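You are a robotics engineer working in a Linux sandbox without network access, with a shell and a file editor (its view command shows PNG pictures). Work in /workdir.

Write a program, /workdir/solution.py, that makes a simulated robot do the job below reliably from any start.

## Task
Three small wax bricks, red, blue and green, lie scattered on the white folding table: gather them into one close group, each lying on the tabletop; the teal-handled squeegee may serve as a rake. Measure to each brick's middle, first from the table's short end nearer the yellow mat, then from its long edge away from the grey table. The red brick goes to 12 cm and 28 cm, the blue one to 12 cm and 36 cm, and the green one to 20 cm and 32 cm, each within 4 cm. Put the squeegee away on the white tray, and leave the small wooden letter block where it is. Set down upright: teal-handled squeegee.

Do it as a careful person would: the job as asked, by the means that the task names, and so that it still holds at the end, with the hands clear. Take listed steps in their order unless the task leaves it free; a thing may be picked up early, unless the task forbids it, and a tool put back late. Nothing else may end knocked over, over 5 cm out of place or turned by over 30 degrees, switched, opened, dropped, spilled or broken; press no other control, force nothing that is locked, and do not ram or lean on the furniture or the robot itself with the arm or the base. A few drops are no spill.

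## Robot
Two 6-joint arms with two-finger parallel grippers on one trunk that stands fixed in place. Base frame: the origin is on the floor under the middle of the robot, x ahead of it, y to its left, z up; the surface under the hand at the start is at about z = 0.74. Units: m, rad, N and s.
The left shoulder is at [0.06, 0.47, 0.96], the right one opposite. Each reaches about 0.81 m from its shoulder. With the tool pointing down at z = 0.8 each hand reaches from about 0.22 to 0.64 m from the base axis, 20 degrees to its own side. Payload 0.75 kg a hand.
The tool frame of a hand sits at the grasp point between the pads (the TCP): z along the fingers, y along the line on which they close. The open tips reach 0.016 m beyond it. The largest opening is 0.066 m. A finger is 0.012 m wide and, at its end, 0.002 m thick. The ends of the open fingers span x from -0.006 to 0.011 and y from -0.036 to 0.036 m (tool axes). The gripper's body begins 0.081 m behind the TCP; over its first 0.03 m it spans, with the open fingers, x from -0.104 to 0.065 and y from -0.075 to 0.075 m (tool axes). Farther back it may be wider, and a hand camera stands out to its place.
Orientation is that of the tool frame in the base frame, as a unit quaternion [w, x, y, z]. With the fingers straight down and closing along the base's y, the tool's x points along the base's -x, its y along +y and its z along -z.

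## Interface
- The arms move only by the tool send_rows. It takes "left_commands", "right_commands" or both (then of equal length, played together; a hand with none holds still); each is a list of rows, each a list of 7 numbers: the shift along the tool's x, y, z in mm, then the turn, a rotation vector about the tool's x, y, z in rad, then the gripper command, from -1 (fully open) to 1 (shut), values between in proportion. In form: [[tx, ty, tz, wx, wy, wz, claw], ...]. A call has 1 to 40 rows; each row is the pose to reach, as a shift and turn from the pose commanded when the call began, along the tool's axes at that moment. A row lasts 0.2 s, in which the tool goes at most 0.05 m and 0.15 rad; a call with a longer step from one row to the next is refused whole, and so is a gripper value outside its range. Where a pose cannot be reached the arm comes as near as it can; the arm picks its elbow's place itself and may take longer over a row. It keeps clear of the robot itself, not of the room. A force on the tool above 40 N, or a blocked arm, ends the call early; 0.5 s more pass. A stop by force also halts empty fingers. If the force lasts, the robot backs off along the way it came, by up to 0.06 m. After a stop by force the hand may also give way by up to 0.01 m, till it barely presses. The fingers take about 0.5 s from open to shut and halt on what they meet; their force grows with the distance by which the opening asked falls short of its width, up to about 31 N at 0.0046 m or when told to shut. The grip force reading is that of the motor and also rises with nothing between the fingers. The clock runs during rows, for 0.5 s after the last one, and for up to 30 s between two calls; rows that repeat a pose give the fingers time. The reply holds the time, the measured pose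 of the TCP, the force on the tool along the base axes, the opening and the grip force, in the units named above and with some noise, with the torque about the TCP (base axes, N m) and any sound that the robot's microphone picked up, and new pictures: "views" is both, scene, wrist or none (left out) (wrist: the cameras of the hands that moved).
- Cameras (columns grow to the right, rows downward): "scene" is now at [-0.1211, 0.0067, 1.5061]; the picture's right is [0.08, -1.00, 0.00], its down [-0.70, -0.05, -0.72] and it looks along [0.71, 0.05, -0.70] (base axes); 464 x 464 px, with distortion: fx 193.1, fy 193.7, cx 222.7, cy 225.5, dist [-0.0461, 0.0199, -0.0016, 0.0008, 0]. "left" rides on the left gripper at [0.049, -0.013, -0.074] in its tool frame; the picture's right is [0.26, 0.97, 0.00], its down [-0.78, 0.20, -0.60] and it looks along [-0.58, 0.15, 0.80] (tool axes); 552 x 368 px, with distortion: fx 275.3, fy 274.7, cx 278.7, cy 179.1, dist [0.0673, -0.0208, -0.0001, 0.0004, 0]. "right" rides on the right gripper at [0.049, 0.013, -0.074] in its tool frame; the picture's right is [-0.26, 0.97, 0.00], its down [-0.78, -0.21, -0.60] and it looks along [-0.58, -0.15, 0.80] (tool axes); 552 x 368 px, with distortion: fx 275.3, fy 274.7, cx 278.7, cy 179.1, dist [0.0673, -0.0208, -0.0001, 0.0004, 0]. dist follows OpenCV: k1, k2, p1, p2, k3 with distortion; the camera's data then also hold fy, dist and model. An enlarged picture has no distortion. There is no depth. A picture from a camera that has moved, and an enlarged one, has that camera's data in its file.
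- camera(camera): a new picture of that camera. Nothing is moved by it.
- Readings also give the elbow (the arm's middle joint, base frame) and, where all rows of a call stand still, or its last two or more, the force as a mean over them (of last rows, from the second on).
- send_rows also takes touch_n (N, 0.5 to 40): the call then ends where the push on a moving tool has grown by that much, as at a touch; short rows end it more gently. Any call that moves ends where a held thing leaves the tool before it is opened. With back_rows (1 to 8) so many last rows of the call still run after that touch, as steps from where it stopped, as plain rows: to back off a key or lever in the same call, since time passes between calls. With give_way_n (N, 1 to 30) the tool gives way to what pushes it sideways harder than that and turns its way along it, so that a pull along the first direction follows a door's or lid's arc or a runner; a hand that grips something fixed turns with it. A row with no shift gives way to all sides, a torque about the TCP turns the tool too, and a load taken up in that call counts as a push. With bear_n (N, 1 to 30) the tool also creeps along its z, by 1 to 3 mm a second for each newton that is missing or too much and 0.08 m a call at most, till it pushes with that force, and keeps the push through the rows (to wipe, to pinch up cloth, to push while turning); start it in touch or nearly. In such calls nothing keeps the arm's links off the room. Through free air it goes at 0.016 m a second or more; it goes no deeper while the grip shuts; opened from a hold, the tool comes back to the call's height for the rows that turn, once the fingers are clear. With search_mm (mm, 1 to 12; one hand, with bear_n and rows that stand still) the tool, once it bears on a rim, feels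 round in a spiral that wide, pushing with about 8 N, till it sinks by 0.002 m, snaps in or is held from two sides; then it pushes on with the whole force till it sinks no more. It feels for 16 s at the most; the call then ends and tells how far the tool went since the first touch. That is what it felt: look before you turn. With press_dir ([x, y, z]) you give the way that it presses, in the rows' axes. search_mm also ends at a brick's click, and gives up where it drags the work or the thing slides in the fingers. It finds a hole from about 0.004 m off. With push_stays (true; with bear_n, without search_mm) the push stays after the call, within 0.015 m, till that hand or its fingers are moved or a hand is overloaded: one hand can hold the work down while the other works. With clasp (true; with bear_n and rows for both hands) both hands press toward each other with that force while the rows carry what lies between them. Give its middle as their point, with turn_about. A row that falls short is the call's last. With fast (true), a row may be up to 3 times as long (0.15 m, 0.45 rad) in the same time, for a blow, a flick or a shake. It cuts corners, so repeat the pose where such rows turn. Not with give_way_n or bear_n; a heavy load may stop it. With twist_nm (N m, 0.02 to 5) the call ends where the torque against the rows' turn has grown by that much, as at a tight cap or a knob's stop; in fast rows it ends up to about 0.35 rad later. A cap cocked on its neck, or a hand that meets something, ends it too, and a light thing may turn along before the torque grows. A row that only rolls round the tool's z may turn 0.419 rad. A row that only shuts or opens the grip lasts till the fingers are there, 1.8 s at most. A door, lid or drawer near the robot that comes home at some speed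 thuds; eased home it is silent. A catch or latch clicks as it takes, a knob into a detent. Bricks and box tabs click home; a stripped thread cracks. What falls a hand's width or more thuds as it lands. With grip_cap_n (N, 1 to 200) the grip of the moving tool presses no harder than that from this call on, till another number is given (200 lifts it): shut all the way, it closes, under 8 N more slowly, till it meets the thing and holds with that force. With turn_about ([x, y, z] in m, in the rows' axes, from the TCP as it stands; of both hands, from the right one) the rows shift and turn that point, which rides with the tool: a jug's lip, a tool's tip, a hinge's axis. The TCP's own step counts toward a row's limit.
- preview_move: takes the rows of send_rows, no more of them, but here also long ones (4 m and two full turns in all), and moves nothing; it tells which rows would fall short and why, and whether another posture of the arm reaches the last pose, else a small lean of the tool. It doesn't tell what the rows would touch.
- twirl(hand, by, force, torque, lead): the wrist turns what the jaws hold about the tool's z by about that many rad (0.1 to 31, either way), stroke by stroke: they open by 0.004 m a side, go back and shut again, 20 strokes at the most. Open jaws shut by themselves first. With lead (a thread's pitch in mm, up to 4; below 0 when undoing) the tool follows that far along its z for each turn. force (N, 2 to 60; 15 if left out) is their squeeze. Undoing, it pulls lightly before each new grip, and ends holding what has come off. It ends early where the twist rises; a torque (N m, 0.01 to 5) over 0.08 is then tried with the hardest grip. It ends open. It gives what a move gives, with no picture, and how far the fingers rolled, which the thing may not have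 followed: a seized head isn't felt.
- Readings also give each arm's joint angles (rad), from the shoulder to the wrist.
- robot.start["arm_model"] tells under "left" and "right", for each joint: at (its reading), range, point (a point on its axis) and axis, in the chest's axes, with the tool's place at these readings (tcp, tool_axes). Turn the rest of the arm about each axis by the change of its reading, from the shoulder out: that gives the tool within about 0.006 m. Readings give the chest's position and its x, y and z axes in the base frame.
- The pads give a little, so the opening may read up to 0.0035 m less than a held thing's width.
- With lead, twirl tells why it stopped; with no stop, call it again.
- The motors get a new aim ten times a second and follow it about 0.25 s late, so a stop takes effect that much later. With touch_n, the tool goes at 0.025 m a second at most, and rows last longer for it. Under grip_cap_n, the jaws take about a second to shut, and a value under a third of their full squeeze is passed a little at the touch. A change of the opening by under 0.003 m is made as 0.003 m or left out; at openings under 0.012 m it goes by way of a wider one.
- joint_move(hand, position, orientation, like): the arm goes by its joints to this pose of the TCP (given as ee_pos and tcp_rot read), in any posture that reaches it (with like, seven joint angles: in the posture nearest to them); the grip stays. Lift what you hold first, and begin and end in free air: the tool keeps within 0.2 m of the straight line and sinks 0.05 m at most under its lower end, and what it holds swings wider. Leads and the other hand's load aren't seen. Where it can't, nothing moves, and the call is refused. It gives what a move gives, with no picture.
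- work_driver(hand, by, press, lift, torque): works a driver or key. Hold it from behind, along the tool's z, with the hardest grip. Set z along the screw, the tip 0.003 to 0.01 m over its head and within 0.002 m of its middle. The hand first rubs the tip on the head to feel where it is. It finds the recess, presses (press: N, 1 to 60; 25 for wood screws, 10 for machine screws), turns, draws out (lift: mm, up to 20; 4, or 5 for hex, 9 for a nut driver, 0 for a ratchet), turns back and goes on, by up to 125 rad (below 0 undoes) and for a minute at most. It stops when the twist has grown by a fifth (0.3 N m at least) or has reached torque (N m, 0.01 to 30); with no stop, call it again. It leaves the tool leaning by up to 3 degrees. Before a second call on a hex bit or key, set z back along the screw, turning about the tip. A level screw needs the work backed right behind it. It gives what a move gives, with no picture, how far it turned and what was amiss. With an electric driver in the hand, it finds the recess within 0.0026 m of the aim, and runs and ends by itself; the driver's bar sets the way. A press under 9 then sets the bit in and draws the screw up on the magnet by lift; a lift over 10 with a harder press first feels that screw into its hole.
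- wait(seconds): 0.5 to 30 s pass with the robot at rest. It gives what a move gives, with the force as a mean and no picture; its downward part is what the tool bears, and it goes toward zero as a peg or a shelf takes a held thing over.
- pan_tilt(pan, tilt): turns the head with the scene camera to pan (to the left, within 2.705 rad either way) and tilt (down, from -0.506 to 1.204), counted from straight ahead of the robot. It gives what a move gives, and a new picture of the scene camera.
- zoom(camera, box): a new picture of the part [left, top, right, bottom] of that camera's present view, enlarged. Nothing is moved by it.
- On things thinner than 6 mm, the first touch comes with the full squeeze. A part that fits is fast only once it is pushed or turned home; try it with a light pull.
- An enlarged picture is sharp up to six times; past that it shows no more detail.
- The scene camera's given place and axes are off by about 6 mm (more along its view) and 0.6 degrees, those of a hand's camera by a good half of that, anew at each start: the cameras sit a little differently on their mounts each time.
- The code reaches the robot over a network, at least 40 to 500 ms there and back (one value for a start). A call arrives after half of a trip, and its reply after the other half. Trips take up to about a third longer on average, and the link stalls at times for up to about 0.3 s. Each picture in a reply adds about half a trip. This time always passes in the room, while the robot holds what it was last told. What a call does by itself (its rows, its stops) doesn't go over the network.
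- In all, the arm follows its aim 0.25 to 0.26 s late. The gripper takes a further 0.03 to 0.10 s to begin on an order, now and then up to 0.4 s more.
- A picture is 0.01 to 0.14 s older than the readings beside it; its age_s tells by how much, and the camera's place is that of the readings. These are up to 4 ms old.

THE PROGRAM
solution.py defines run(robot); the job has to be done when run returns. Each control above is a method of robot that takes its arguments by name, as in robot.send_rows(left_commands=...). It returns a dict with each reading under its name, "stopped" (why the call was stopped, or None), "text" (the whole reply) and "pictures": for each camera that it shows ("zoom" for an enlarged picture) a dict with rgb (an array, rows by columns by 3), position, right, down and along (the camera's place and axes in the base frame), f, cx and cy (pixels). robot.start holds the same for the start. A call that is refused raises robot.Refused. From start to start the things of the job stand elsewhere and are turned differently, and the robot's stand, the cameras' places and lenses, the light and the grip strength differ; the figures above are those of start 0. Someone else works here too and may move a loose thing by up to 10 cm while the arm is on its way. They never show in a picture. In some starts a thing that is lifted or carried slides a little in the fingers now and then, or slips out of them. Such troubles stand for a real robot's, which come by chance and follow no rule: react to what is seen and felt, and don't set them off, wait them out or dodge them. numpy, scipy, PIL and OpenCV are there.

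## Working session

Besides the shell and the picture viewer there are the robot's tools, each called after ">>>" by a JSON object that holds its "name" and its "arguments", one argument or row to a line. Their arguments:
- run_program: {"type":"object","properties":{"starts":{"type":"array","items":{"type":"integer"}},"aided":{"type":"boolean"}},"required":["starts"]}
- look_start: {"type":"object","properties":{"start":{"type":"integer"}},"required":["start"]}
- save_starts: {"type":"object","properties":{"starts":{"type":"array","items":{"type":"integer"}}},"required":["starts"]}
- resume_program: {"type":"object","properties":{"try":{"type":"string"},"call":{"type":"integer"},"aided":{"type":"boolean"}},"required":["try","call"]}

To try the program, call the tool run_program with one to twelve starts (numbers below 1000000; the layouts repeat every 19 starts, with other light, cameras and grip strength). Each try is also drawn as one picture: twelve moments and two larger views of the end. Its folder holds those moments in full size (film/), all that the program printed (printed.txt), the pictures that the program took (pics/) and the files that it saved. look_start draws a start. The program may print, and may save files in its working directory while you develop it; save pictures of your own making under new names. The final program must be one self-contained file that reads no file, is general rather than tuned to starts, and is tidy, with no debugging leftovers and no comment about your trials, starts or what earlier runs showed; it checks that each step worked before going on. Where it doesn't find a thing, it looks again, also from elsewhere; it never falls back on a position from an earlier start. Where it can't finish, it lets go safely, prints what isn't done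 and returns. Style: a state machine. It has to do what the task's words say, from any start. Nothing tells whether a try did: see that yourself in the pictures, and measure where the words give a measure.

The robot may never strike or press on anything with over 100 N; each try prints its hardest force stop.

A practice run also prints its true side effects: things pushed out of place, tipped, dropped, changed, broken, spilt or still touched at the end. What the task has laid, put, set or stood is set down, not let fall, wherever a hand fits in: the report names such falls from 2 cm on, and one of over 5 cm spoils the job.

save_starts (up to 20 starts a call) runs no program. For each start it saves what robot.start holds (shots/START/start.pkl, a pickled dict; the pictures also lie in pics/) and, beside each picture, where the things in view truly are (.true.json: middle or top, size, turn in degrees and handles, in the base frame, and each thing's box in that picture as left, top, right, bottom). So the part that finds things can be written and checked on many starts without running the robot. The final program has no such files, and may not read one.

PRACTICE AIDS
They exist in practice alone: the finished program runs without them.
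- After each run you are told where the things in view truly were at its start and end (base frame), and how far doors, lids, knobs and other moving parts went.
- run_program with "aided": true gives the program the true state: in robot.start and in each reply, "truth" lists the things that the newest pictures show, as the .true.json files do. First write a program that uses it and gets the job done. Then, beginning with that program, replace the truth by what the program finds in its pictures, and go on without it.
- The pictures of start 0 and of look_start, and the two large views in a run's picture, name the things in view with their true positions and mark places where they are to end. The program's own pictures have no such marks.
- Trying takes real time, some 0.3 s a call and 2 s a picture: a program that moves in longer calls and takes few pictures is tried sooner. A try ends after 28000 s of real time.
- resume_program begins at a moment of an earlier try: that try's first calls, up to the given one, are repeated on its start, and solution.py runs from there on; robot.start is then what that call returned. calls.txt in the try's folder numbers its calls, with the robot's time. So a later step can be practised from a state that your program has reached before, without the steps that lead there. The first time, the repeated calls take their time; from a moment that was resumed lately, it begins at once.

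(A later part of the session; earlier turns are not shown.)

>>> {"name": "run_program", "arguments": {
  "starts": [200,201,202,203,204,205,206,207,208,209,210,211]
}}

```text
start 200: the program ran to its end; ended at 202 s after 191 calls; force stops 0; side effects: none; picture: runs/030_start200/film.png
truly, at the start (base frame, m): encaustic wax cake middle [0.599, -0.064, 0.749], turned 17.0 degrees; white folding table top [1.14, 0.05, 0.74], turned 180.0 degrees; encaustic wax cake middle [0.548, -0.191, 0.749], turned 107.0 degrees; encaustic wax cake middle [0.638, 0.077, 0.749], turned 38.0 degrees; teal-handled squeegee middle [0.332, -0.252, 0.775], turned 53.0 degrees; gesso tray middle [0.394, 0.225, 0.749], turned 158.0 degrees; wood type letter A middle [0.63, -0.161, 0.751], turned 180.0 degrees
truly, at the end (base frame, m): encaustic wax cake middle [0.439, -0.005, 0.749], turned 31.0 degrees; white folding table top [1.14, 0.05, 0.74], turned 180.0 degrees; encaustic wax cake middle [0.336, -0.04, 0.749], turned 90.0 degrees; encaustic wax cake middle [0.346, 0.04, 0.749], turned 15.0 degrees; teal-handled squeegee middle [0.395, 0.229, 0.787], turned -142.0 degrees; gesso tray middle [0.393, 0.226, 0.749], turned 157.0 degrees; paint jar lid middle [0.527, 0.555, 0.9], turned 114.0 degrees; paint jar middle [0.527, 0.555, 0.865], turned 114.0 degrees; paint jar lid middle [0.528, 0.555, 0.817], turned 105.0 degrees; paint jar lid middle [0.619, 0.488, 0.9], turned 114.0 degrees; paint jar middle [0.528, 0.555, 0.782], turned 105.0 degrees; paint jar middle [0.619, 0.488, 0.865], turned 114.0 degrees; paint jar lid middle [0.62, 0.488, 0.817], turned 105.0 degrees; paint jar lid middle [0.652, 0.602, 0.9], turned 114.0 degrees;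 paint jar middle [0.62, 0.488, 0.782], turned 105.0 degrees; paint jar lid middle [0.47, 0.75, 0.809], turned 160.0 degrees

start 201: the program ran to its end; ended at 337 s after 285 calls; force stops 0; side effects: none; picture: runs/030_start201/film.png
truly, at the start (base frame, m): encaustic wax cake middle [0.554, -0.214, 0.749], turned -123.0 degrees; white folding table top [1.14, -0.1, 0.74], turned 180.0 degrees; encaustic wax cake middle [0.619, -0.321, 0.749], turned -34.0 degrees; encaustic wax cake middle [0.529, 0.119, 0.749], turned -169.0 degrees; teal-handled squeegee middle [0.42, -0.425, 0.775], turned -51.0 degrees; gesso tray middle [0.381, 0.185, 0.749], turned 127.0 degrees; paint jar lid middle [0.619, 0.338, 0.9], turned 114.0 degrees; paint jar lid middle [0.527, 0.405, 0.9], turned 114.0 degrees; paint jar middle [0.619, 0.338, 0.865], turned 114.0 degrees; paint jar middle [0.527, 0.405, 0.865], turned 114.0 degrees; paint jar lid middle [0.62, 0.338, 0.817], turned 105.0 degrees; paint jar lid middle [0.528, 0.405, 0.817], turned 105.0 degrees; wood type letter A middle [0.735, -0.28, 0.751], turned 180.0 degrees; paint jar middle [0.62, 0.338, 0.782], turned 105.0 degrees; paint jar middle [0.528, 0.405, 0.782], turned 105.0 degrees
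truly, at the end (base frame, m): encaustic wax cake middle [0.425, -0.145, 0.749], turned -74.0 degrees; white folding table top [1.14, -0.1, 0.74], turned 180.0 degrees; encaustic wax cake middle [0.352, -0.185, 0.749], turned 1.0 degrees; encaustic wax cake middle [0.345, -0.103, 0.749], turned -178.0 degrees; teal-handled squeegee middle [0.384, 0.187, 0.787], turned -108.0 degrees; gesso tray middle [0.382, 0.185, 0.749], turned 126.0 degrees; paint jar lid middle [0.527, 0.405, 0.9], turned 114.0 degrees; paint jar middle [0.527, 0.405, 0.865], turned 114.0 degrees; paint jar lid middle [0.47, 0.6, 0.809], turned 160.0 degrees; paint jar lid middle [0.528, 0.405, 0.817], turned 105.0 degrees; paint jar middle [0.47, 0.6, 0.778], turned 160.0 degrees; paint jar middle [0.528, 0.405, 0.782], turned 105.0 degrees; paint jar lid middle [0.619, 0.338, 0.9], turned 114.0 degrees; paint jar lid middle [0.652, 0.452, 0.9], turned 114.0 degrees; paint jar middle [0.619, 0.338, 0.865], turned 114.0 degrees; paint jar middle [0.652, 0.452, 0.865], turned 114.0 degrees

start 202: the program ran to its end; ended at 297 s after 228 calls; force stops 0; side effects: none; picture: runs/030_start202/film.png
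truly, at the start (base frame, m): encaustic wax cake middle [0.579, -0.187, 0.749], turned -174.0 degrees; white folding table top [1.19, -0.05, 0.74], turned 180.0 degrees; encaustic wax cake middle [0.445, -0.315, 0.749], turned -93.0 degrees; encaustic wax cake middle [0.585, -0.018, 0.749], turned 95.0 degrees; teal-handled squeegee middle [0.351, -0.267, 0.775], turned 92.0 degrees; gesso tray middle [0.359, 0.205, 0.749], turned 157.0 degrees; wood type letter A middle [0.637, -0.23, 0.751], turned 180.0 degrees; paint jar lid middle [0.669, 0.388, 0.9], turned 114.0 degrees; paint jar lid middle [0.577, 0.455, 0.9], turned 114.0 degrees; paint jar middle [0.669, 0.388, 0.865], turned 114.0 degrees; paint jar middle [0.577, 0.455, 0.865], turned 114.0 degrees; paint jar lid middle [0.67, 0.388, 0.817], turned 105.0 degrees; paint jar lid middle [0.578, 0.455, 0.817], turned 105.0 degrees; paint jar middle [0.67, 0.388, 0.782], turned 105.0 degrees; paint jar middle [0.578, 0.455, 0.782], turned 105.0 degrees
truly, at the end (base frame, m): encaustic wax cake middle [0.495, -0.088, 0.749], turned 71.0 degrees; white folding table top [1.19, -0.05, 0.74], turned 180.0 degrees; encaustic wax cake middle [0.396, -0.138, 0.749], turned -78.0 degrees; encaustic wax cake middle [0.401, -0.064, 0.749], turned 104.0 degrees; teal-handled squeegee middle [0.356, 0.213, 0.787], turned 35.0 degrees; gesso tray middle [0.359, 0.205, 0.749], turned 157.0 degrees; paint jar lid middle [0.577, 0.455, 0.9], turned 114.0 degrees; paint jar middle [0.577, 0.455, 0.865], turned 114.0 degrees; paint jar lid middle [0.578, 0.455, 0.817], turned 105.0 degrees; paint jar lid middle [0.52, 0.65, 0.809], turned 160.0 degrees; paint jar middle [0.578, 0.455, 0.782], turned 105.0 degrees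; paint jar middle [0.52, 0.65, 0.778], turned 160.0 degrees; paint jar lid middle [0.669, 0.388, 0.9], turned 114.0 degrees; paint jar middle [0.669, 0.388, 0.865], turned 114.0 degrees; paint jar lid middle [0.702, 0.502, 0.9], turned 114.0 degrees; paint jar lid middle [0.67, 0.388, 0.817], turned 105.0 degrees

start 203: the program ran to its end; ended at 267 s after 231 calls; force stops 0; side effects: none; picture: runs/030_start203/film.png
truly, at the start (base frame, m): encaustic wax cake middle [0.652, -0.122, 0.749], turned 153.0 degrees; white folding table top [1.09, -0.1, 0.74], turned -180.0 degrees; encaustic wax cake middle [0.628, -0.394, 0.749], turned -43.0 degrees; encaustic wax cake middle [0.577, 0.12, 0.749], turned 134.0 degrees; teal-handled squeegee middle [0.288, -0.405, 0.775], turned 74.0 degrees; gesso tray middle [0.337, 0.106, 0.749], turned -120.0 degrees; paint jar lid middle [0.569, 0.338, 0.9], turned 114.0 degrees; paint jar middle [0.569, 0.338, 0.865], turned 114.0 degrees; paint jar lid middle [0.57, 0.338, 0.817], turned 105.0 degrees; paint jar middle [0.57, 0.338, 0.782], turned 105.0 degrees; paint jar lid middle [0.477, 0.405, 0.9], turned 114.0 degrees; paint jar middle [0.477, 0.405, 0.865], turned 114.0 degrees; paint jar lid middle [0.478, 0.405, 0.817], turned 105.0 degrees; paint jar middle [0.478, 0.405, 0.782], turned 105.0 degrees; paint jar lid middle [0.602, 0.452, 0.9], turned 114.0 degrees
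truly, at the end (base frame, m): encaustic wax cake middle [0.379, -0.157, 0.749], turned 168.0 degrees; white folding table top [1.09, -0.1, 0.74], turned -180.0 degrees; encaustic wax cake middle [0.295, -0.175, 0.749], turned 3.0 degrees; encaustic wax cake middle [0.291, -0.092, 0.749], turned -177.0 degrees; teal-handled squeegee middle [0.339, 0.099, 0.787], turned 110.0 degrees; gesso tray middle [0.337, 0.103, 0.749], turned -120.0 degrees; paint jar lid middle [0.477, 0.405, 0.9], turned 114.0 degrees; paint jar middle [0.477, 0.405, 0.865], turned 114.0 degrees; paint jar lid middle [0.478, 0.405, 0.817], turned 105.0 degrees; paint jar lid middle [0.42, 0.6, 0.809], turned 160.0 degrees; paint jar middle [0.478, 0.405, 0.782], turned 105.0 degrees; paint jar middle [0.42, 0.6, 0.778], turned 160.0 degrees; paint jar lid middle [0.602, 0.452, 0.9], turned 114.0 degrees; paint jar lid middle [0.569, 0.338, 0.9], turned 114.0 degrees; paint jar middle [0.602, 0.452, 0.865], turned 114.0 degrees; paint jar middle [0.569, 0.338, 0.865], turned 114.0 degrees

start 204: the program ran to its end; ended at 291 s after 225 calls; force stops 0; side effects: none; picture: runs/030_start204/film.png
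truly, at the start (base frame, m): encaustic wax cake middle [0.52, -0.155, 0.749], turned 143.0 degrees; white folding table top [1.19, 0.0, 0.74], turned -180.0 degrees; encaustic wax cake middle [0.61, -0.168, 0.749], turned 163.0 degrees; encaustic wax cake middle [0.581, 0.047, 0.749], turned -3.0 degrees; teal-handled squeegee middle [0.484, -0.246, 0.775], turned -168.0 degrees; gesso tray middle [0.393, 0.228, 0.749], turned -180.0 degrees; wood type letter A middle [0.68, -0.217, 0.751], turned -180.0 degrees; paint jar lid middle [0.669, 0.438, 0.9], turned 114.0 degrees; paint jar middle [0.669, 0.438, 0.865], turned 114.0 degrees
truly, at the end (base frame, m): encaustic wax cake middle [0.483, -0.051, 0.749], turned 151.0 degrees; white folding table top [1.19, 0.0, 0.74], turned -180.0 degrees; encaustic wax cake middle [0.392, -0.1, 0.749], turned 40.0 degrees; encaustic wax cake middle [0.403, -0.011, 0.749], turned -20.0 degrees; teal-handled squeegee middle [0.395, 0.225, 0.787], turned -127.0 degrees; gesso tray middle [0.394, 0.228, 0.749], turned -180.0 degrees; paint jar lid middle [0.577, 0.505, 0.9], turned 114.0 degrees; paint jar middle [0.577, 0.505, 0.865], turned 114.0 degrees; paint jar lid middle [0.578, 0.505, 0.817], turned 105.0 degrees; paint jar middle [0.578, 0.505, 0.782], turned 105.0 degrees; paint jar lid middle [0.669, 0.438, 0.9], turned 114.0 degrees; paint jar lid middle [0.52, 0.7, 0.809], turned 160.0 degrees; paint jar middle [0.669, 0.438, 0.865], turned 114.0 degrees; paint jar middle [0.52, 0.7, 0.778], turned 160.0 degrees; paint jar lid middle [0.67, 0.438, 0.817], turned 105.0 degrees; paint jar lid middle [0.702, 0.552, 0.9], turned 114.0 degrees

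start 205: the program ran to its end; ended at 271 s after 175 calls; force stops 0; side effects: none; picture: runs/030_start205/film.png
truly, at the start (base frame, m): encaustic wax cake middle [0.572, -0.148, 0.749], turned -9.0 degrees; white folding table top [1.14, -0.1, 0.74], turned 180.0 degrees; encaustic wax cake middle [0.522, -0.262, 0.749], turned -15.0 degrees; encaustic wax cake middle [0.513, 0.006, 0.749], turned -139.0 degrees; teal-handled squeegee middle [0.29, -0.298, 0.775], turned -149.0 degrees; gesso tray middle [0.363, 0.045, 0.749], turned 24.0 degrees; wood type letter A middle [0.586, -0.28, 0.751], turned 180.0 degrees
truly, at the end (base frame, m): encaustic wax cake middle [0.426, -0.152, 0.749], turned 0.0 degrees; white folding table top [1.14, -0.1, 0.74], turned 180.0 degrees; encaustic wax cake middle [0.349, -0.192, 0.749], turned 6.0 degrees; encaustic wax cake middle [0.351, -0.115, 0.749], turned -164.0 degrees; teal-handled squeegee middle [0.361, 0.043, 0.787], turned -99.0 degrees; gesso tray middle [0.364, 0.046, 0.749], turned 24.0 degrees; paint jar lid middle [0.527, 0.405, 0.9], turned 114.0 degrees; paint jar middle [0.527, 0.405, 0.865], turned 114.0 degrees; paint jar lid middle [0.47, 0.6, 0.809], turned 160.0 degrees; paint jar lid middle [0.528, 0.405, 0.817], turned 105.0 degrees; paint jar middle [0.47, 0.6, 0.778], turned 160.0 degrees; paint jar middle [0.528, 0.405, 0.782], turned 105.0 degrees; paint jar lid middle [0.619, 0.338, 0.9], turned 114.0 degrees; paint jar lid middle [0.652, 0.452, 0.9], turned 114.0 degrees; paint jar middle [0.619, 0.338, 0.865], turned 114.0 degrees; paint jar middle [0.652, 0.452, 0.865], turned 114.0 degrees

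start 206: the program ran to its end; ended at 218 s after 189 calls; force stops 0; side effects: none; picture: runs/030_start206/film.png
truly, at the start (base frame, m): encaustic wax cake middle [0.565, -0.019, 0.749], turned -158.0 degrees; white folding table top [1.14, -0.05, 0.74], turned 180.0 degrees; encaustic wax cake middle [0.534, -0.178, 0.749], turned -134.0 degrees; encaustic wax cake middle [0.557, 0.109, 0.749], turned -121.0 degrees; teal-handled squeegee middle [0.304, -0.38, 0.775], turned 44.0 degrees; gesso tray middle [0.382, 0.163, 0.749], turned -132.0 degrees; wood type letter A middle [0.63, -0.267, 0.751], turned 180.0 degrees; paint jar lid middle [0.619, 0.388, 0.9], turned 114.0 degrees; paint jar lid middle [0.527, 0.455, 0.9], turned 114.0 degrees; paint jar middle [0.619, 0.388, 0.865], turned 114.0 degrees; paint jar middle [0.527, 0.455, 0.865], turned 114.0 degrees
truly, at the end (base frame, m): encaustic wax cake middle [0.431, -0.1, 0.749], turned -154.0 degrees; white folding table top [1.14, -0.05, 0.74], turned 180.0 degrees; encaustic wax cake middle [0.341, -0.138, 0.749], turned -90.0 degrees; encaustic wax cake middle [0.351, -0.068, 0.749], turned 179.0 degrees; teal-handled squeegee middle [0.384, 0.164, 0.787], turned -11.0 degrees; gesso tray middle [0.383, 0.162, 0.749], turned -132.0 degrees; paint jar lid middle [0.527, 0.455, 0.9], turned 114.0 degrees; paint jar middle [0.527, 0.455, 0.865], turned 114.0 degrees; paint jar lid middle [0.528, 0.455, 0.817], turned 105.0 degrees; paint jar middle [0.528, 0.455, 0.782], turned 105.0 degrees; paint jar lid middle [0.47, 0.65, 0.809], turned 160.0 degrees; paint jar lid middle [0.619, 0.388, 0.9], turned 114.0 degrees; paint jar middle [0.619, 0.388, 0.865], turned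 114.0 degrees; paint jar middle [0.47, 0.65, 0.778], turned 160.0 degrees; paint jar lid middle [0.652, 0.502, 0.9], turned 114.0 degrees; paint jar middle [0.652, 0.502, 0.865], turned 114.0 degrees

start 207: the program ran to its end; ended at 262 s after 203 calls; force stops 0; side effects: none; picture: runs/030_start207/film.png
truly, at the start (base frame, m): encaustic wax cake middle [0.607, -0.07, 0.749], turned 149.0 degrees; white folding table top [1.09, -0.05, 0.74], turned 180.0 degrees; encaustic wax cake middle [0.579, -0.255, 0.749], turned 170.0 degrees; encaustic wax cake middle [0.443, -0.021, 0.749], turned -105.0 degrees; teal-handled squeegee middle [0.361, -0.321, 0.775], turned 130.0 degrees; gesso tray middle [0.406, 0.19, 0.749], turned -88.0 degrees; paint jar lid middle [0.569, 0.388, 0.9], turned 114.0 degrees; wood type letter A middle [0.653, -0.23, 0.751], turned 180.0 degrees; paint jar middle [0.569, 0.388, 0.865], turned 114.0 degrees; paint jar lid middle [0.57, 0.388, 0.817], turned 105.0 degrees; paint jar lid middle [0.477, 0.455, 0.9], turned 114.0 degrees; paint jar middle [0.477, 0.455, 0.865], turned 114.0 degrees; paint jar middle [0.57, 0.388, 0.782], turned 105.0 degrees; paint jar lid middle [0.478, 0.455, 0.817], turned 105.0 degrees
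truly, at the end (base frame, m): encaustic wax cake middle [0.381, -0.105, 0.749], turned 163.0 degrees; white folding table top [1.09, -0.05, 0.74], turned 180.0 degrees; encaustic wax cake middle [0.298, -0.138, 0.749], turned 179.0 degrees; encaustic wax cake middle [0.302, -0.054, 0.749], turned -180.0 degrees; teal-handled squeegee middle [0.405, 0.19, 0.787], turned -143.0 degrees; gesso tray middle [0.406, 0.19, 0.749], turned -88.0 degrees; paint jar lid middle [0.477, 0.455, 0.9], turned 114.0 degrees; paint jar middle [0.477, 0.455, 0.865], turned 114.0 degrees; paint jar lid middle [0.478, 0.455, 0.817], turned 105.0 degrees; paint jar lid middle [0.569, 0.388, 0.9], turned 114.0 degrees; paint jar middle [0.478, 0.455, 0.782], turned 105.0 degrees; paint jar lid middle [0.42, 0.65, 0.809], turned 160.0 degrees; paint jar lid middle [0.602, 0.502, 0.9], turned 114.0 degrees; paint jar middle [0.569, 0.388, 0.865], turned 114.0 degrees; paint jar middle [0.602, 0.502, 0.865], turned 114.0 degrees; paint jar middle [0.42, 0.65, 0.778], turned 160.0 degrees

start 208: the program ran to its end; ended at 343 s after 278 calls; force stops 0; side effects: none; picture: runs/030_start208/film.png
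truly, at the start (base frame, m): encaustic wax cake middle [0.67, -0.185, 0.749], turned -47.0 degrees; white folding table top [1.09, -0.1, 0.74], turned 180.0 degrees; encaustic wax cake middle [0.469, -0.259, 0.749], turned -167.0 degrees; encaustic wax cake middle [0.611, 0.07, 0.749], turned 99.0 degrees; teal-handled squeegee middle [0.329, -0.333, 0.775], turned -111.0 degrees; gesso tray middle [0.357, 0.071, 0.749], turned 25.0 degrees; wood type letter A middle [0.625, -0.28, 0.751], turned 180.0 degrees
truly, at the end (base frame, m): encaustic wax cake middle [0.387, -0.153, 0.749], turned -28.0 degrees; white folding table top [1.09, -0.1, 0.74], turned 180.0 degrees; encaustic wax cake middle [0.289, -0.191, 0.749], turned -179.0 degrees; encaustic wax cake middle [0.297, -0.125, 0.749], turned 4.0 degrees; teal-handled squeegee middle [0.353, 0.067, 0.787], turned -98.0 degrees; gesso tray middle [0.357, 0.071, 0.749], turned 25.0 degrees; paint jar lid middle [0.477, 0.405, 0.9], turned 114.0 degrees; paint jar middle [0.477, 0.405, 0.865], turned 114.0 degrees; paint jar lid middle [0.478, 0.405, 0.817], turned 105.0 degrees; paint jar lid middle [0.42, 0.6, 0.809], turned 160.0 degrees; paint jar middle [0.478, 0.405, 0.782], turned 105.0 degrees; paint jar lid middle [0.602, 0.452, 0.9], turned 114.0 degrees; paint jar lid middle [0.569, 0.338, 0.9], turned 114.0 degrees; paint jar middle [0.42, 0.6, 0.778], turned 160.0 degrees; paint jar middle [0.602, 0.452, 0.865], turned 114.0 degrees; paint jar middle [0.569, 0.338, 0.865], turned 114.0 degrees

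start 209: the program ran to its end; ended at 282 s after 229 calls; force stops 0; side effects: none; picture: runs/030_start209/film.png
truly, at the start (base frame, m): encaustic wax cake middle [0.565, 0.02, 0.749], turned -35.0 degrees; white folding table top [1.09, -0.05, 0.74], turned -180.0 degrees; encaustic wax cake middle [0.505, -0.299, 0.749], turned -147.0 degrees; encaustic wax cake middle [0.626, 0.146, 0.749], turned 74.0 degrees; teal-handled squeegee middle [0.387, -0.364, 0.775], turned -168.0 degrees; gesso tray middle [0.385, 0.244, 0.749], turned -24.0 degrees; paint jar lid middle [0.569, 0.388, 0.9], turned 114.0 degrees; paint jar middle [0.569, 0.388, 0.865], turned 114.0 degrees; paint jar lid middle [0.57, 0.388, 0.817], turned 105.0 degrees; paint jar lid middle [0.477, 0.455, 0.9], turned 114.0 degrees; paint jar middle [0.57, 0.388, 0.782], turned 105.0 degrees; paint jar middle [0.477, 0.455, 0.865], turned 114.0 degrees; paint jar lid middle [0.478, 0.455, 0.817], turned 105.0 degrees; paint jar middle [0.478, 0.455, 0.782], turned 105.0 degrees; wood type letter A middle [0.673, -0.23, 0.751], turned -180.0 degrees; paint jar middle [0.602, 0.502, 0.865], turned 114.0 degrees
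truly, at the end (base frame, m): encaustic wax cake middle [0.387, -0.091, 0.749], turned -62.0 degrees; white folding table top [1.09, -0.05, 0.74], turned -180.0 degrees; encaustic wax cake middle [0.301, -0.141, 0.749], turned -114.0 degrees; encaustic wax cake middle [0.295, -0.062, 0.749], turned -3.0 degrees; teal-handled squeegee middle [0.386, 0.245, 0.787], turned 43.0 degrees; gesso tray middle [0.386, 0.244, 0.749], turned -24.0 degrees; paint jar lid middle [0.477, 0.455, 0.9], turned 114.0 degrees; paint jar middle [0.477, 0.455, 0.865], turned 114.0 degrees; paint jar lid middle [0.478, 0.455, 0.817], turned 105.0 degrees; paint jar lid middle [0.569, 0.388, 0.9], turned 114.0 degrees; paint jar middle [0.478, 0.455, 0.782], turned 105.0 degrees; paint jar lid middle [0.42, 0.65, 0.809], turned 160.0 degrees; paint jar lid middle [0.602, 0.502, 0.9], turned 114.0 degrees; paint jar middle [0.569, 0.388, 0.865], turned 114.0 degrees; paint jar middle [0.602, 0.502, 0.865], turned 114.0 degrees; paint jar middle [0.42, 0.65, 0.778], turned 160.0 degrees

start 210: the program ran to its end; ended at 304 s after 231 calls; force stops 0; side effects: none; picture: runs/030_start210/film.png
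truly, at the start (base frame, m): encaustic wax cake middle [0.589, 0.079, 0.749], turned 56.0 degrees; white folding table top [1.04, 0.05, 0.74], turned 180.0 degrees; encaustic wax cake middle [0.602, -0.242, 0.749], turned -164.0 degrees; encaustic wax cake middle [0.588, 0.256, 0.749], turned -50.0 degrees; teal-handled squeegee middle [0.515, -0.156, 0.775], turned 11.0 degrees; gesso tray middle [0.436, 0.255, 0.749], turned 75.0 degrees; paint jar lid middle [0.519, 0.488, 0.9], turned 114.0 degrees; paint jar middle [0.519, 0.488, 0.865], turned 114.0 degrees; paint jar lid middle [0.52, 0.488, 0.817], turned 105.0 degrees; paint jar middle [0.52, 0.488, 0.782], turned 105.0 degrees; paint jar lid middle [0.427, 0.555, 0.9], turned 114.0 degrees; paint jar middle [0.427, 0.555, 0.865], turned 114.0 degrees; paint jar lid middle [0.428, 0.555, 0.817], turned 105.0 degrees; paint jar middle [0.428, 0.555, 0.782], turned 105.0 degrees; paint jar lid middle [0.552, 0.602, 0.9], turned 114.0 degrees; paint jar middle [0.552, 0.602, 0.865], turned 114.0 degrees
truly, at the end (base frame, m): encaustic wax cake middle [0.332, 0.001, 0.749], turned -57.0 degrees; white folding table top [1.04, 0.05, 0.74], turned 180.0 degrees; encaustic wax cake middle [0.252, -0.04, 0.749], turned -107.0 degrees; encaustic wax cake middle [0.24, 0.048, 0.749], turned 108.0 degrees; teal-handled squeegee middle [0.435, 0.256, 0.787], turned -158.0 degrees; gesso tray middle [0.439, 0.255, 0.749], turned 75.0 degrees; paint jar lid middle [0.427, 0.555, 0.9], turned 114.0 degrees; paint jar middle [0.427, 0.555, 0.865], turned 114.0 degrees; paint jar lid middle [0.519, 0.488, 0.9], turned 114.0 degrees; paint jar lid middle [0.428, 0.555, 0.817], turned 105.0 degrees; paint jar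 middle [0.519, 0.488, 0.865], turned 114.0 degrees; paint jar lid middle [0.52, 0.488, 0.817], turned 105.0 degrees; paint jar middle [0.428, 0.555, 0.782], turned 105.0 degrees; paint jar lid middle [0.552, 0.602, 0.9], turned 114.0 degrees; paint jar middle [0.552, 0.602, 0.865], turned 114.0 degrees; paint jar middle [0.52, 0.488, 0.782], turned 105.0 degrees

start 211: the program ran to its end; ended at 314 s after 238 calls; force stops 0; side effects: none; picture: runs/030_start211/film.png
truly, at the start (base frame, m): encaustic wax cake middle [0.637, -0.149, 0.749], turned -169.0 degrees; white folding table top [1.19, -0.1, 0.74], turned 180.0 degrees; encaustic wax cake middle [0.675, -0.321, 0.749], turned -102.0 degrees; encaustic wax cake middle [0.586, 0.079, 0.749], turned -62.0 degrees; teal-handled squeegee middle [0.496, -0.374, 0.775], turned 138.0 degrees; gesso tray middle [0.348, 0.151, 0.749], turned 173.0 degrees; wood type letter A middle [0.68, -0.241, 0.751], turned 180.0 degrees; paint jar lid middle [0.577, 0.405, 0.9], turned 114.0 degrees; paint jar lid middle [0.669, 0.338, 0.9], turned 114.0 degrees; paint jar middle [0.577, 0.405, 0.865], turned 114.0 degrees
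truly, at the end (base frame, m): encaustic wax cake middle [0.48, -0.15, 0.749], turned -160.0 degrees; white folding table top [1.19, -0.1, 0.74], turned 180.0 degrees; encaustic wax cake middle [0.4, -0.185, 0.749], turned -87.0 degrees; encaustic wax cake middle [0.398, -0.109, 0.749], turned -70.0 degrees; teal-handled squeegee middle [0.349, 0.15, 0.787], turned -127.0 degrees; gesso tray middle [0.349, 0.152, 0.749], turned 173.0 degrees; paint jar lid middle [0.577, 0.405, 0.9], turned 114.0 degrees; paint jar middle [0.577, 0.405, 0.865], turned 114.0 degrees; paint jar lid middle [0.52, 0.6, 0.809], turned 160.0 degrees; paint jar lid middle [0.578, 0.405, 0.817], turned 105.0 degrees; paint jar middle [0.52, 0.6, 0.778], turned 160.0 degrees; paint jar middle [0.578, 0.405, 0.782], turned 105.0 degrees; paint jar lid middle [0.669, 0.338, 0.9], turned 114.0 degrees; paint jar lid middle [0.702, 0.452, 0.9], turned 114.0 degrees; flat paint brush middle [0.32, 0.74, 0.745], turned -177.0 degrees; fluid paint bottle lid middle [0.62, 0.67, 0.847], turned -170.0 degrees
```

```bash
cd /workdir && cat > fin.py <<'EOF'
import numpy as np
D={200:((1.14,.05),(.439,-.005),(.336,-.04),(.346,.04)),201:((1.14,-.1),(.425,-.145),(.352,-.185),(.345,-.103)),202:((1.19,-.05),(.495,-.088),(.396,-.138),(.401,-.064)),
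203:((1.09,-.1),(.379,-.157),(.295,-.175),(.291,-.092)),204:((1.19,0),(.483,-.051),(.392,-.1),(.403,-.011)),205:((1.14,-.1),(.426,-.152),(.349,-.192),(.351,-.115)),
206:((1.14,-.05),(.431,-.1),(.341,-.138),(.351,-.068)),207:((1.09,-.05),(.381,-.105),(.298,-.138),(.302,-.054)),208:((1.09,-.1),(.387,-.153),(.289,-.191),(.297,-.125)),
209:((1.09,-.05),(.387,-.091),(.301,-.141),(.295,-.062)),210:((1.04,.05),(.332,.001),(.252,-.04),(.24,.048)),211:((1.19,-.1),(.48,-.15),(.4,-.185),(.398,-.109))}
for s,(t,*b) in D.items(): print(s,[round(1000*np.linalg.norm(np.array(p)-t-np.array(g))) for p,g in zip(b,((-.71,-.05),(-.79,-.09),(-.79,-.01)))])
EOF
python3 fin.py; cat runs/030_*/printed.txt | head; head -12 runs/030_start201/calls.txt | cut -c1-200; grep -ciE "left the tool|stopped" runs/030_*/calls.txt; ls runs/030_start201 runs/030_start201/pics | head -30
```

```text
200 [10, 14, 4]
201 [7, 5, 9]
202 [19, 4, 4]
203 [7, 16, 20]
204 [3, 13, 3]
205 [4, 2, 5]
206 [1, 9, 8]
207 [5, 3, 6]
208 [8, 11, 15]
209 [11, 1, 5]
210 [2, 2, 13]
211 [0, 5, 2]
1 0.8 s send_rows
2 5.1 s send_rows
3 6.4 s send_rows
4 7.7 s pan_tilt
5 8.0 s zoom
6 8.3 s zoom
7 8.6 s zoom
8 12.9 s send_rows
9 14.5 s send_rows
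10 14.7 s zoom
11 15.8 s camera
12 17.5 s send_rows
runs/030_start200/calls.txt:0
runs/030_start201/calls.txt:0
runs/030_start202/calls.txt:0
runs/030_start203/calls.txt:0
runs/030_start204/calls.txt:0
runs/030_start205/calls.txt:0
runs/030_start206/calls.txt:0
runs/030_start207/calls.txt:0
runs/030_start208/calls.txt:0
runs/030_start209/calls.txt:0
runs/030_start210/calls.txt:0
runs/030_start211/calls.txt:0
runs/030_start201:
calls.txt
film
film.png
pics
printed.txt
solution.py

runs/030_start201/pics:
000_left.json
000_left.png
000_right.json
000_right.png
000_scene.json
000_scene.png
005_scene.json
005_scene.png
006_zoom.json
006_zoom.png
007_zoom.json
007_zoom.png
008_zoom.json
008_zoom.png
012_zoom.json
012_zoom.png
013_right.json
013_right.png
015_right.json
015_right.png
024_right.json
```

View /workdir/runs/030_start208/film.png

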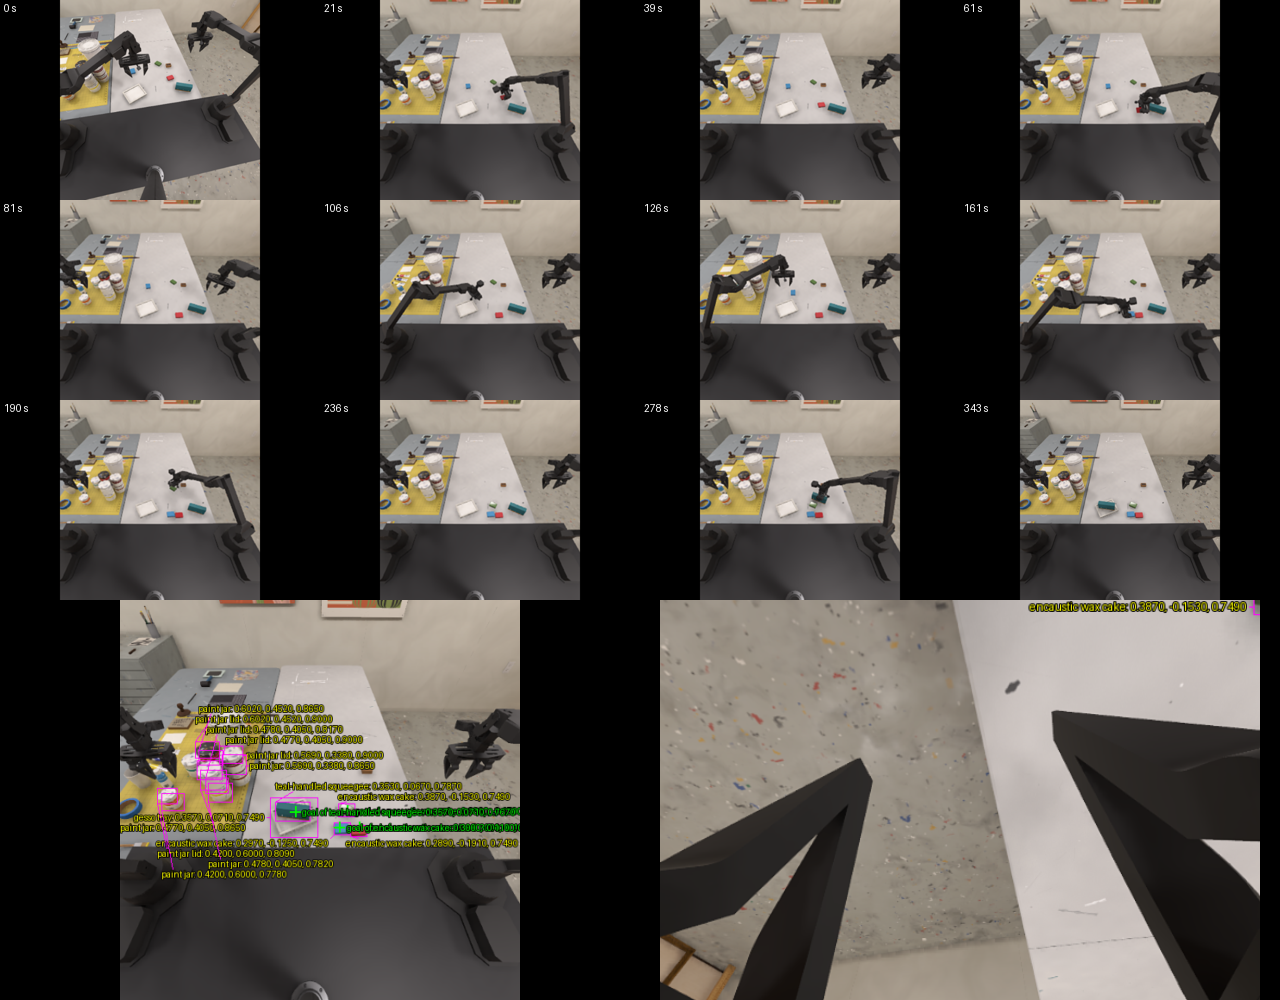

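>>> {"name": "run_program", "arguments": {
  "starts": [212,213,214,215,216,217,218]
}}

```text
start 212: the program ran to its end; ended at 277 s after 254 calls; force stops 0; side effects: none; picture: runs/031_start212/film.png
truly, at the start (base frame, m): encaustic wax cake middle [0.668, -0.18, 0.749], turned 68.0 degrees; white folding table top [1.19, -0.1, 0.74], turned 180.0 degrees; encaustic wax cake middle [0.568, -0.353, 0.749], turned -152.0 degrees; encaustic wax cake middle [0.385, -0.019, 0.749], turned -161.0 degrees; teal-handled squeegee middle [0.44, -0.361, 0.775], turned -72.0 degrees; gesso tray middle [0.405, 0.174, 0.749], turned 170.0 degrees; wood type letter A middle [0.636, -0.28, 0.751], turned 180.0 degrees
truly, at the end (base frame, m): encaustic wax cake middle [0.479, -0.153, 0.749], turned 81.0 degrees; white folding table top [1.19, -0.1, 0.74], turned 180.0 degrees; encaustic wax cake middle [0.398, -0.185, 0.749], turned -179.0 degrees; encaustic wax cake middle [0.4, -0.114, 0.749], turned -179.0 degrees; teal-handled squeegee middle [0.405, 0.173, 0.787], turned 50.0 degrees; gesso tray middle [0.406, 0.174, 0.749], turned 170.0 degrees; paint jar lid middle [0.577, 0.405, 0.9], turned 114.0 degrees; paint jar middle [0.577, 0.405, 0.865], turned 114.0 degrees; paint jar lid middle [0.52, 0.6, 0.809], turned 160.0 degrees; paint jar lid middle [0.578, 0.405, 0.817], turned 105.0 degrees; paint jar middle [0.52, 0.6, 0.778], turned 160.0 degrees; paint jar middle [0.578, 0.405, 0.782], turned 105.0 degrees; paint jar lid middle [0.669, 0.338, 0.9], turned 114.0 degrees; paint jar lid middle [0.702, 0.452, 0.9], turned 114.0 degrees; flat paint brush middle [0.32, 0.74, 0.745], turned -177.0 degrees; fluid paint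 bottle lid middle [0.62, 0.67, 0.847], turned -170.0 degrees

start 213: the program ran to its end; ended at 242 s after 193 calls; force stops 0; side effects: none; picture: runs/031_start213/film.png
truly, at the start (base frame, m): encaustic wax cake middle [0.595, -0.059, 0.749], turned 73.0 degrees; white folding table top [1.19, 0.1, 0.74], turned -180.0 degrees; encaustic wax cake middle [0.53, -0.153, 0.749], turned 166.0 degrees; encaustic wax cake middle [0.68, 0.16, 0.749], turned -68.0 degrees; teal-handled squeegee middle [0.393, -0.217, 0.775], turned 84.0 degrees; gesso tray middle [0.419, 0.294, 0.749], turned -144.0 degrees; wood type letter A middle [0.757, -0.08, 0.751], turned -180.0 degrees
truly, at the end (base frame, m): encaustic wax cake middle [0.486, 0.048, 0.749], turned 86.0 degrees; white folding table top [1.19, 0.1, 0.74], turned -180.0 degrees; encaustic wax cake middle [0.404, 0.005, 0.749], turned 159.0 degrees; encaustic wax cake middle [0.4, 0.093, 0.749], turned -90.0 degrees; teal-handled squeegee middle [0.419, 0.294, 0.787], turned 157.0 degrees; gesso tray middle [0.419, 0.294, 0.749], turned -144.0 degrees; paint jar lid middle [0.577, 0.605, 0.9], turned 114.0 degrees; paint jar middle [0.577, 0.605, 0.865], turned 114.0 degrees; paint jar lid middle [0.578, 0.605, 0.817], turned 105.0 degrees; paint jar lid middle [0.669, 0.538, 0.9], turned 114.0 degrees; paint jar middle [0.578, 0.605, 0.782], turned 105.0 degrees; paint jar middle [0.669, 0.538, 0.865], turned 114.0 degrees; paint jar lid middle [0.67, 0.538, 0.817], turned 105.0 degrees; paint jar middle [0.67, 0.538, 0.782], turned 105.0 degrees; paint jar lid middle [0.702, 0.652, 0.9], turned 114.0 degrees; paint jar lid middle [0.52, 0.8, 0.809], turned 160.0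 degrees

start 214: the program ran to its end; ended at 282 s after 232 calls; force stops 0; side effects: none; picture: runs/031_start214/film.png
truly, at the start (base frame, m): encaustic wax cake middle [0.656, -0.238, 0.749], turned 180.0 degrees; white folding table top [1.19, -0.1, 0.74], turned 180.0 degrees; encaustic wax cake middle [0.575, -0.216, 0.749], turned 161.0 degrees; encaustic wax cake middle [0.581, -0.073, 0.749], turned -85.0 degrees; teal-handled squeegee middle [0.375, -0.282, 0.775], turned 8.0 degrees; gesso tray middle [0.449, 0.102, 0.749], turned 97.0 degrees; wood type letter A middle [0.68, -0.321, 0.751], turned 180.0 degrees
truly, at the end (base frame, m): encaustic wax cake middle [0.489, -0.145, 0.749], turned -105.0 degrees; white folding table top [1.19, -0.1, 0.74], turned 180.0 degrees; encaustic wax cake middle [0.403, -0.188, 0.749], turned -1.0 degrees; encaustic wax cake middle [0.401, -0.113, 0.749], turned -75.0 degrees; teal-handled squeegee middle [0.453, 0.099, 0.787], turned -28.0 degrees; gesso tray middle [0.451, 0.1, 0.749], turned 97.0 degrees; paint jar lid middle [0.577, 0.405, 0.9], turned 114.0 degrees; paint jar middle [0.577, 0.405, 0.865], turned 114.0 degrees; paint jar lid middle [0.52, 0.6, 0.809], turned 160.0 degrees; paint jar lid middle [0.578, 0.405, 0.817], turned 105.0 degrees; paint jar middle [0.52, 0.6, 0.778], turned 160.0 degrees; paint jar middle [0.578, 0.405, 0.782], turned 105.0 degrees; paint jar lid middle [0.669, 0.338, 0.9], turned 114.0 degrees; paint jar lid middle [0.702, 0.452, 0.9], turned 114.0 degrees; flat paint brush middle [0.32, 0.74, 0.745], turned -177.0 degrees; paint jar middle [0.669, 0.338, 0.865], turned 114.0 degrees

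start 215: the program ran to its end; ended at 464 s after 300 calls; force stops 0; side effects: squeegee tipped; squeegee was dropped, not set down; teal-handled squeegee was let fall 7 cm into its place; picture: runs/031_start215/film.png
truly, at the start (base frame, m): encaustic wax cake middle [0.542, -0.174, 0.749], turned 177.0 degrees; white folding table top [1.14, -0.1, 0.74], turned 180.0 degrees; encaustic wax cake middle [0.542, -0.319, 0.749], turned 16.0 degrees; encaustic wax cake middle [0.614, 0.114, 0.749], turned 65.0 degrees; teal-handled squeegee middle [0.414, -0.394, 0.775], turned 122.0 degrees; gesso tray middle [0.357, 0.123, 0.749], turned 83.0 degrees; paint jar lid middle [0.619, 0.338, 0.9], turned 114.0 degrees; paint jar middle [0.619, 0.338, 0.865], turned 114.0 degrees; paint jar middle [0.527, 0.405, 0.865], turned 114.0 degrees; paint jar lid middle [0.62, 0.338, 0.817], turned 105.0 degrees; paint jar lid middle [0.528, 0.405, 0.817], turned 105.0 degrees; paint jar middle [0.62, 0.338, 0.782], turned 105.0 degrees
truly, at the end (base frame, m): encaustic wax cake middle [0.431, -0.148, 0.749], turned 86.0 degrees; white folding table top [1.14, -0.1, 0.74], turned 180.0 degrees; encaustic wax cake middle [0.353, -0.186, 0.749], turned -6.0 degrees; encaustic wax cake middle [0.351, -0.113, 0.749], turned 4.0 degrees; teal-handled squeegee middle [0.297, 0.001, 0.765], turned 101.0 degrees; gesso tray middle [0.357, 0.126, 0.749], turned 82.0 degrees; paint jar lid middle [0.527, 0.405, 0.9], turned 114.0 degrees; paint jar middle [0.527, 0.405, 0.865], turned 114.0 degrees; paint jar lid middle [0.47, 0.6, 0.809], turned 160.0 degrees; paint jar lid middle [0.528, 0.405, 0.817], turned 105.0 degrees; paint jar middle [0.47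, 0.6, 0.778], turned 160.0 degrees; paint jar middle [0.528, 0.405, 0.782], turned 105.0 degrees; paint jar lid middle [0.619, 0.338, 0.9], turned 114.0 degrees; paint jar lid middle [0.652, 0.452, 0.9], turned 114.0 degrees; paint jar middle [0.619, 0.338, 0.865], turned 114.0 degrees; paint jar middle [0.652, 0.452, 0.865], turned 114.0 degrees
Not done: the squeegee is not in its place.

start 216: the program ran to its end; ended at 194 s after 189 calls; force stops 0; side effects: none; picture: runs/031_start216/film.png
truly, at the start (base frame, m): encaustic wax cake middle [0.691, -0.217, 0.749], turned 31.0 degrees; white folding table top [1.14, -0.15, 0.74], turned -180.0 degrees; encaustic wax cake middle [0.513, -0.461, 0.749], turned -74.0 degrees; encaustic wax cake middle [0.486, -0.052, 0.749], turned -125.0 degrees; teal-handled squeegee middle [0.297, -0.359, 0.775], turned -24.0 degrees; gesso tray middle [0.362, 0.144, 0.749], turned -6.0 degrees; wood type letter A middle [0.63, -0.309, 0.751], turned -180.0 degrees; paint jar lid middle [0.619, 0.288, 0.9], turned 114.0 degrees; paint jar lid middle [0.527, 0.355, 0.9], turned 114.0 degrees; paint jar middle [0.619, 0.288, 0.865], turned 114.0 degrees; paint jar middle [0.527, 0.355, 0.865], turned 114.0 degrees; paint jar lid middle [0.62, 0.288, 0.817], turned 105.0 degrees; paint jar lid middle [0.528, 0.355, 0.817], turned 105.0 degrees; paint jar middle [0.62, 0.288, 0.782], turned 105.0 degrees; paint jar middle [0.528, 0.355, 0.782], turned 105.0 degrees
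truly, at the end (base frame, m): encaustic wax cake middle [0.427, -0.205, 0.749], turned 45.0 degrees; white folding table top [1.14, -0.15, 0.74], turned -180.0 degrees; encaustic wax cake middle [0.342, -0.234, 0.749], turned -85.0 degrees; encaustic wax cake middle [0.346, -0.146, 0.749], turned -121.0 degrees; teal-handled squeegee middle [0.361, 0.143, 0.787], turned 51.0 degrees; gesso tray middle [0.362, 0.144, 0.749], turned -6.0 degrees; paint jar lid middle [0.527, 0.355, 0.9], turned 114.0 degrees; paint jar lid middle [0.47, 0.55, 0.809], turned 160.0 degrees; paint jar middle [0.527, 0.355, 0.865], turned 114.0 degrees; paint jar middle [0.47, 0.55, 0.778], turned 160.0 degrees; paint jar lid middle [0.528, 0.355, 0.817], turned 105.0 degrees; fluid paint bottle lid middle [0.57, 0.62, 0.847], turned -170.0 degrees; paint jar middle [0.528, 0.355, 0.782], turned 105.0 degrees; paint jar lid middle [0.652, 0.402, 0.9], turned 114.0 degrees; flat paint brush middle [0.27, 0.69, 0.745], turned -177.0 degrees; paint jar lid middle [0.619, 0.288, 0.9], turned 114.0 degrees

start 217: the program ran to its end; ended at 247 s after 203 calls; force stops 0; side effects: none; picture: runs/031_start217/film.png
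truly, at the start (base frame, m): encaustic wax cake middle [0.683, -0.183, 0.749], turned -133.0 degrees; white folding table top [1.09, -0.1, 0.74], turned 180.0 degrees; encaustic wax cake middle [0.55, -0.209, 0.749], turned 176.0 degrees; encaustic wax cake middle [0.632, 0.116, 0.749], turned -100.0 degrees; teal-handled squeegee middle [0.399, -0.279, 0.775], turned -75.0 degrees; gesso tray middle [0.4, 0.068, 0.749], turned 3.0 degrees; paint jar lid middle [0.569, 0.338, 0.9], turned 114.0 degrees; paint jar lid middle [0.477, 0.405, 0.9], turned 114.0 degrees; paint jar middle [0.569, 0.338, 0.865], turned 114.0 degrees; paint jar middle [0.477, 0.405, 0.865], turned 114.0 degrees; wood type letter A middle [0.707, -0.28, 0.751], turned 180.0 degrees; paint jar lid middle [0.57, 0.338, 0.817], turned 105.0 degrees; paint jar lid middle [0.478, 0.405, 0.817], turned 105.0 degrees; paint jar middle [0.57, 0.338, 0.782], turned 105.0 degrees; paint jar middle [0.478, 0.405, 0.782], turned 105.0 degrees
truly, at the end (base frame, m): encaustic wax cake middle [0.39, -0.156, 0.749], turned -113.0 degrees; white folding table top [1.09, -0.1, 0.74], turned 180.0 degrees; encaustic wax cake middle [0.296, -0.188, 0.749], turned -165.0 degrees; encaustic wax cake middle [0.294, -0.123, 0.749], turned -174.0 degrees; teal-handled squeegee middle [0.4, 0.068, 0.787], turned -113.0 degrees; gesso tray middle [0.4, 0.067, 0.749], turned 3.0 degrees; paint jar lid middle [0.477, 0.405, 0.9], turned 114.0 degrees; paint jar middle [0.477, 0.405, 0.865], turned 114.0 degrees; paint jar lid middle [0.478, 0.405, 0.817], turned 105.0 degrees; paint jar lid middle [0.42, 0.6, 0.809], turned 160.0 degrees; paint jar middle [0.478, 0.405, 0.782], turned 105.0 degrees; paint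 jar middle [0.42, 0.6, 0.778], turned 160.0 degrees; paint jar lid middle [0.602, 0.452, 0.9], turned 114.0 degrees; paint jar lid middle [0.569, 0.338, 0.9], turned 114.0 degrees; paint jar middle [0.602, 0.452, 0.865], turned 114.0 degrees; paint jar middle [0.569, 0.338, 0.865], turned 114.0 degrees

start 218: the program ran to its end; ended at 276 s after 240 calls; force stops 0; side effects: none; picture: runs/031_start218/film.png
truly, at the start (base frame, m): encaustic wax cake middle [0.637, -0.081, 0.749], turned 95.0 degrees; white folding table top [1.24, -0.05, 0.74], turned -180.0 degrees; encaustic wax cake middle [0.461, -0.326, 0.749], turned -159.0 degrees; encaustic wax cake middle [0.659, 0.107, 0.749], turned -64.0 degrees; teal-handled squeegee middle [0.447, -0.214, 0.775], turned 174.0 degrees; gesso tray middle [0.396, 0.161, 0.749], turned 21.0 degrees; wood type letter A middle [0.73, -0.277, 0.751], turned -180.0 degrees; paint jar lid middle [0.627, 0.455, 0.9], turned 114.0 degrees; paint jar middle [0.627, 0.455, 0.865], turned 114.0 degrees; paint jar lid middle [0.719, 0.388, 0.9], turned 114.0 degrees; paint jar middle [0.719, 0.388, 0.865], turned 114.0 degrees; paint jar lid middle [0.628, 0.455, 0.817], turned 105.0 degrees; paint jar lid middle [0.72, 0.388, 0.817], turned 105.0 degrees; paint jar middle [0.628, 0.455, 0.782], turned 105.0 degrees
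truly, at the end (base frame, m): encaustic wax cake middle [0.538, -0.114, 0.749], turned 97.0 degrees; white folding table top [1.24, -0.05, 0.74], turned -180.0 degrees; encaustic wax cake middle [0.449, -0.134, 0.749], turned 4.0 degrees; encaustic wax cake middle [0.452, -0.059, 0.749], turned -77.0 degrees; teal-handled squeegee middle [0.397, 0.159, 0.787], turned 144.0 degrees; gesso tray middle [0.398, 0.16, 0.749], turned 20.0 degrees; paint jar lid middle [0.627, 0.455, 0.9], turned 114.0 degrees; paint jar middle [0.627, 0.455, 0.865], turned 114.0 degrees; paint jar lid middle [0.628, 0.455, 0.817], turned 105.0 degrees; paint jar lid middle [0.57, 0.65, 0.809], turned 160.0 degrees; paint jar middle [0.628, 0.455, 0.782], turned 105.0 degrees; paint jar middle [0.57, 0.65, 0.778], turned 160.0 degrees; paint jar lid middle [0.719, 0.388, 0.9], turned 114.0 degrees; paint jar middle [0.719, 0.388, 0.865], turned 114.0 degrees; flat paint brush middle [0.37, 0.79, 0.745], turned -177.0 degrees; paint jar lid middle [0.752, 0.502, 0.9], turned 114.0 degrees
```

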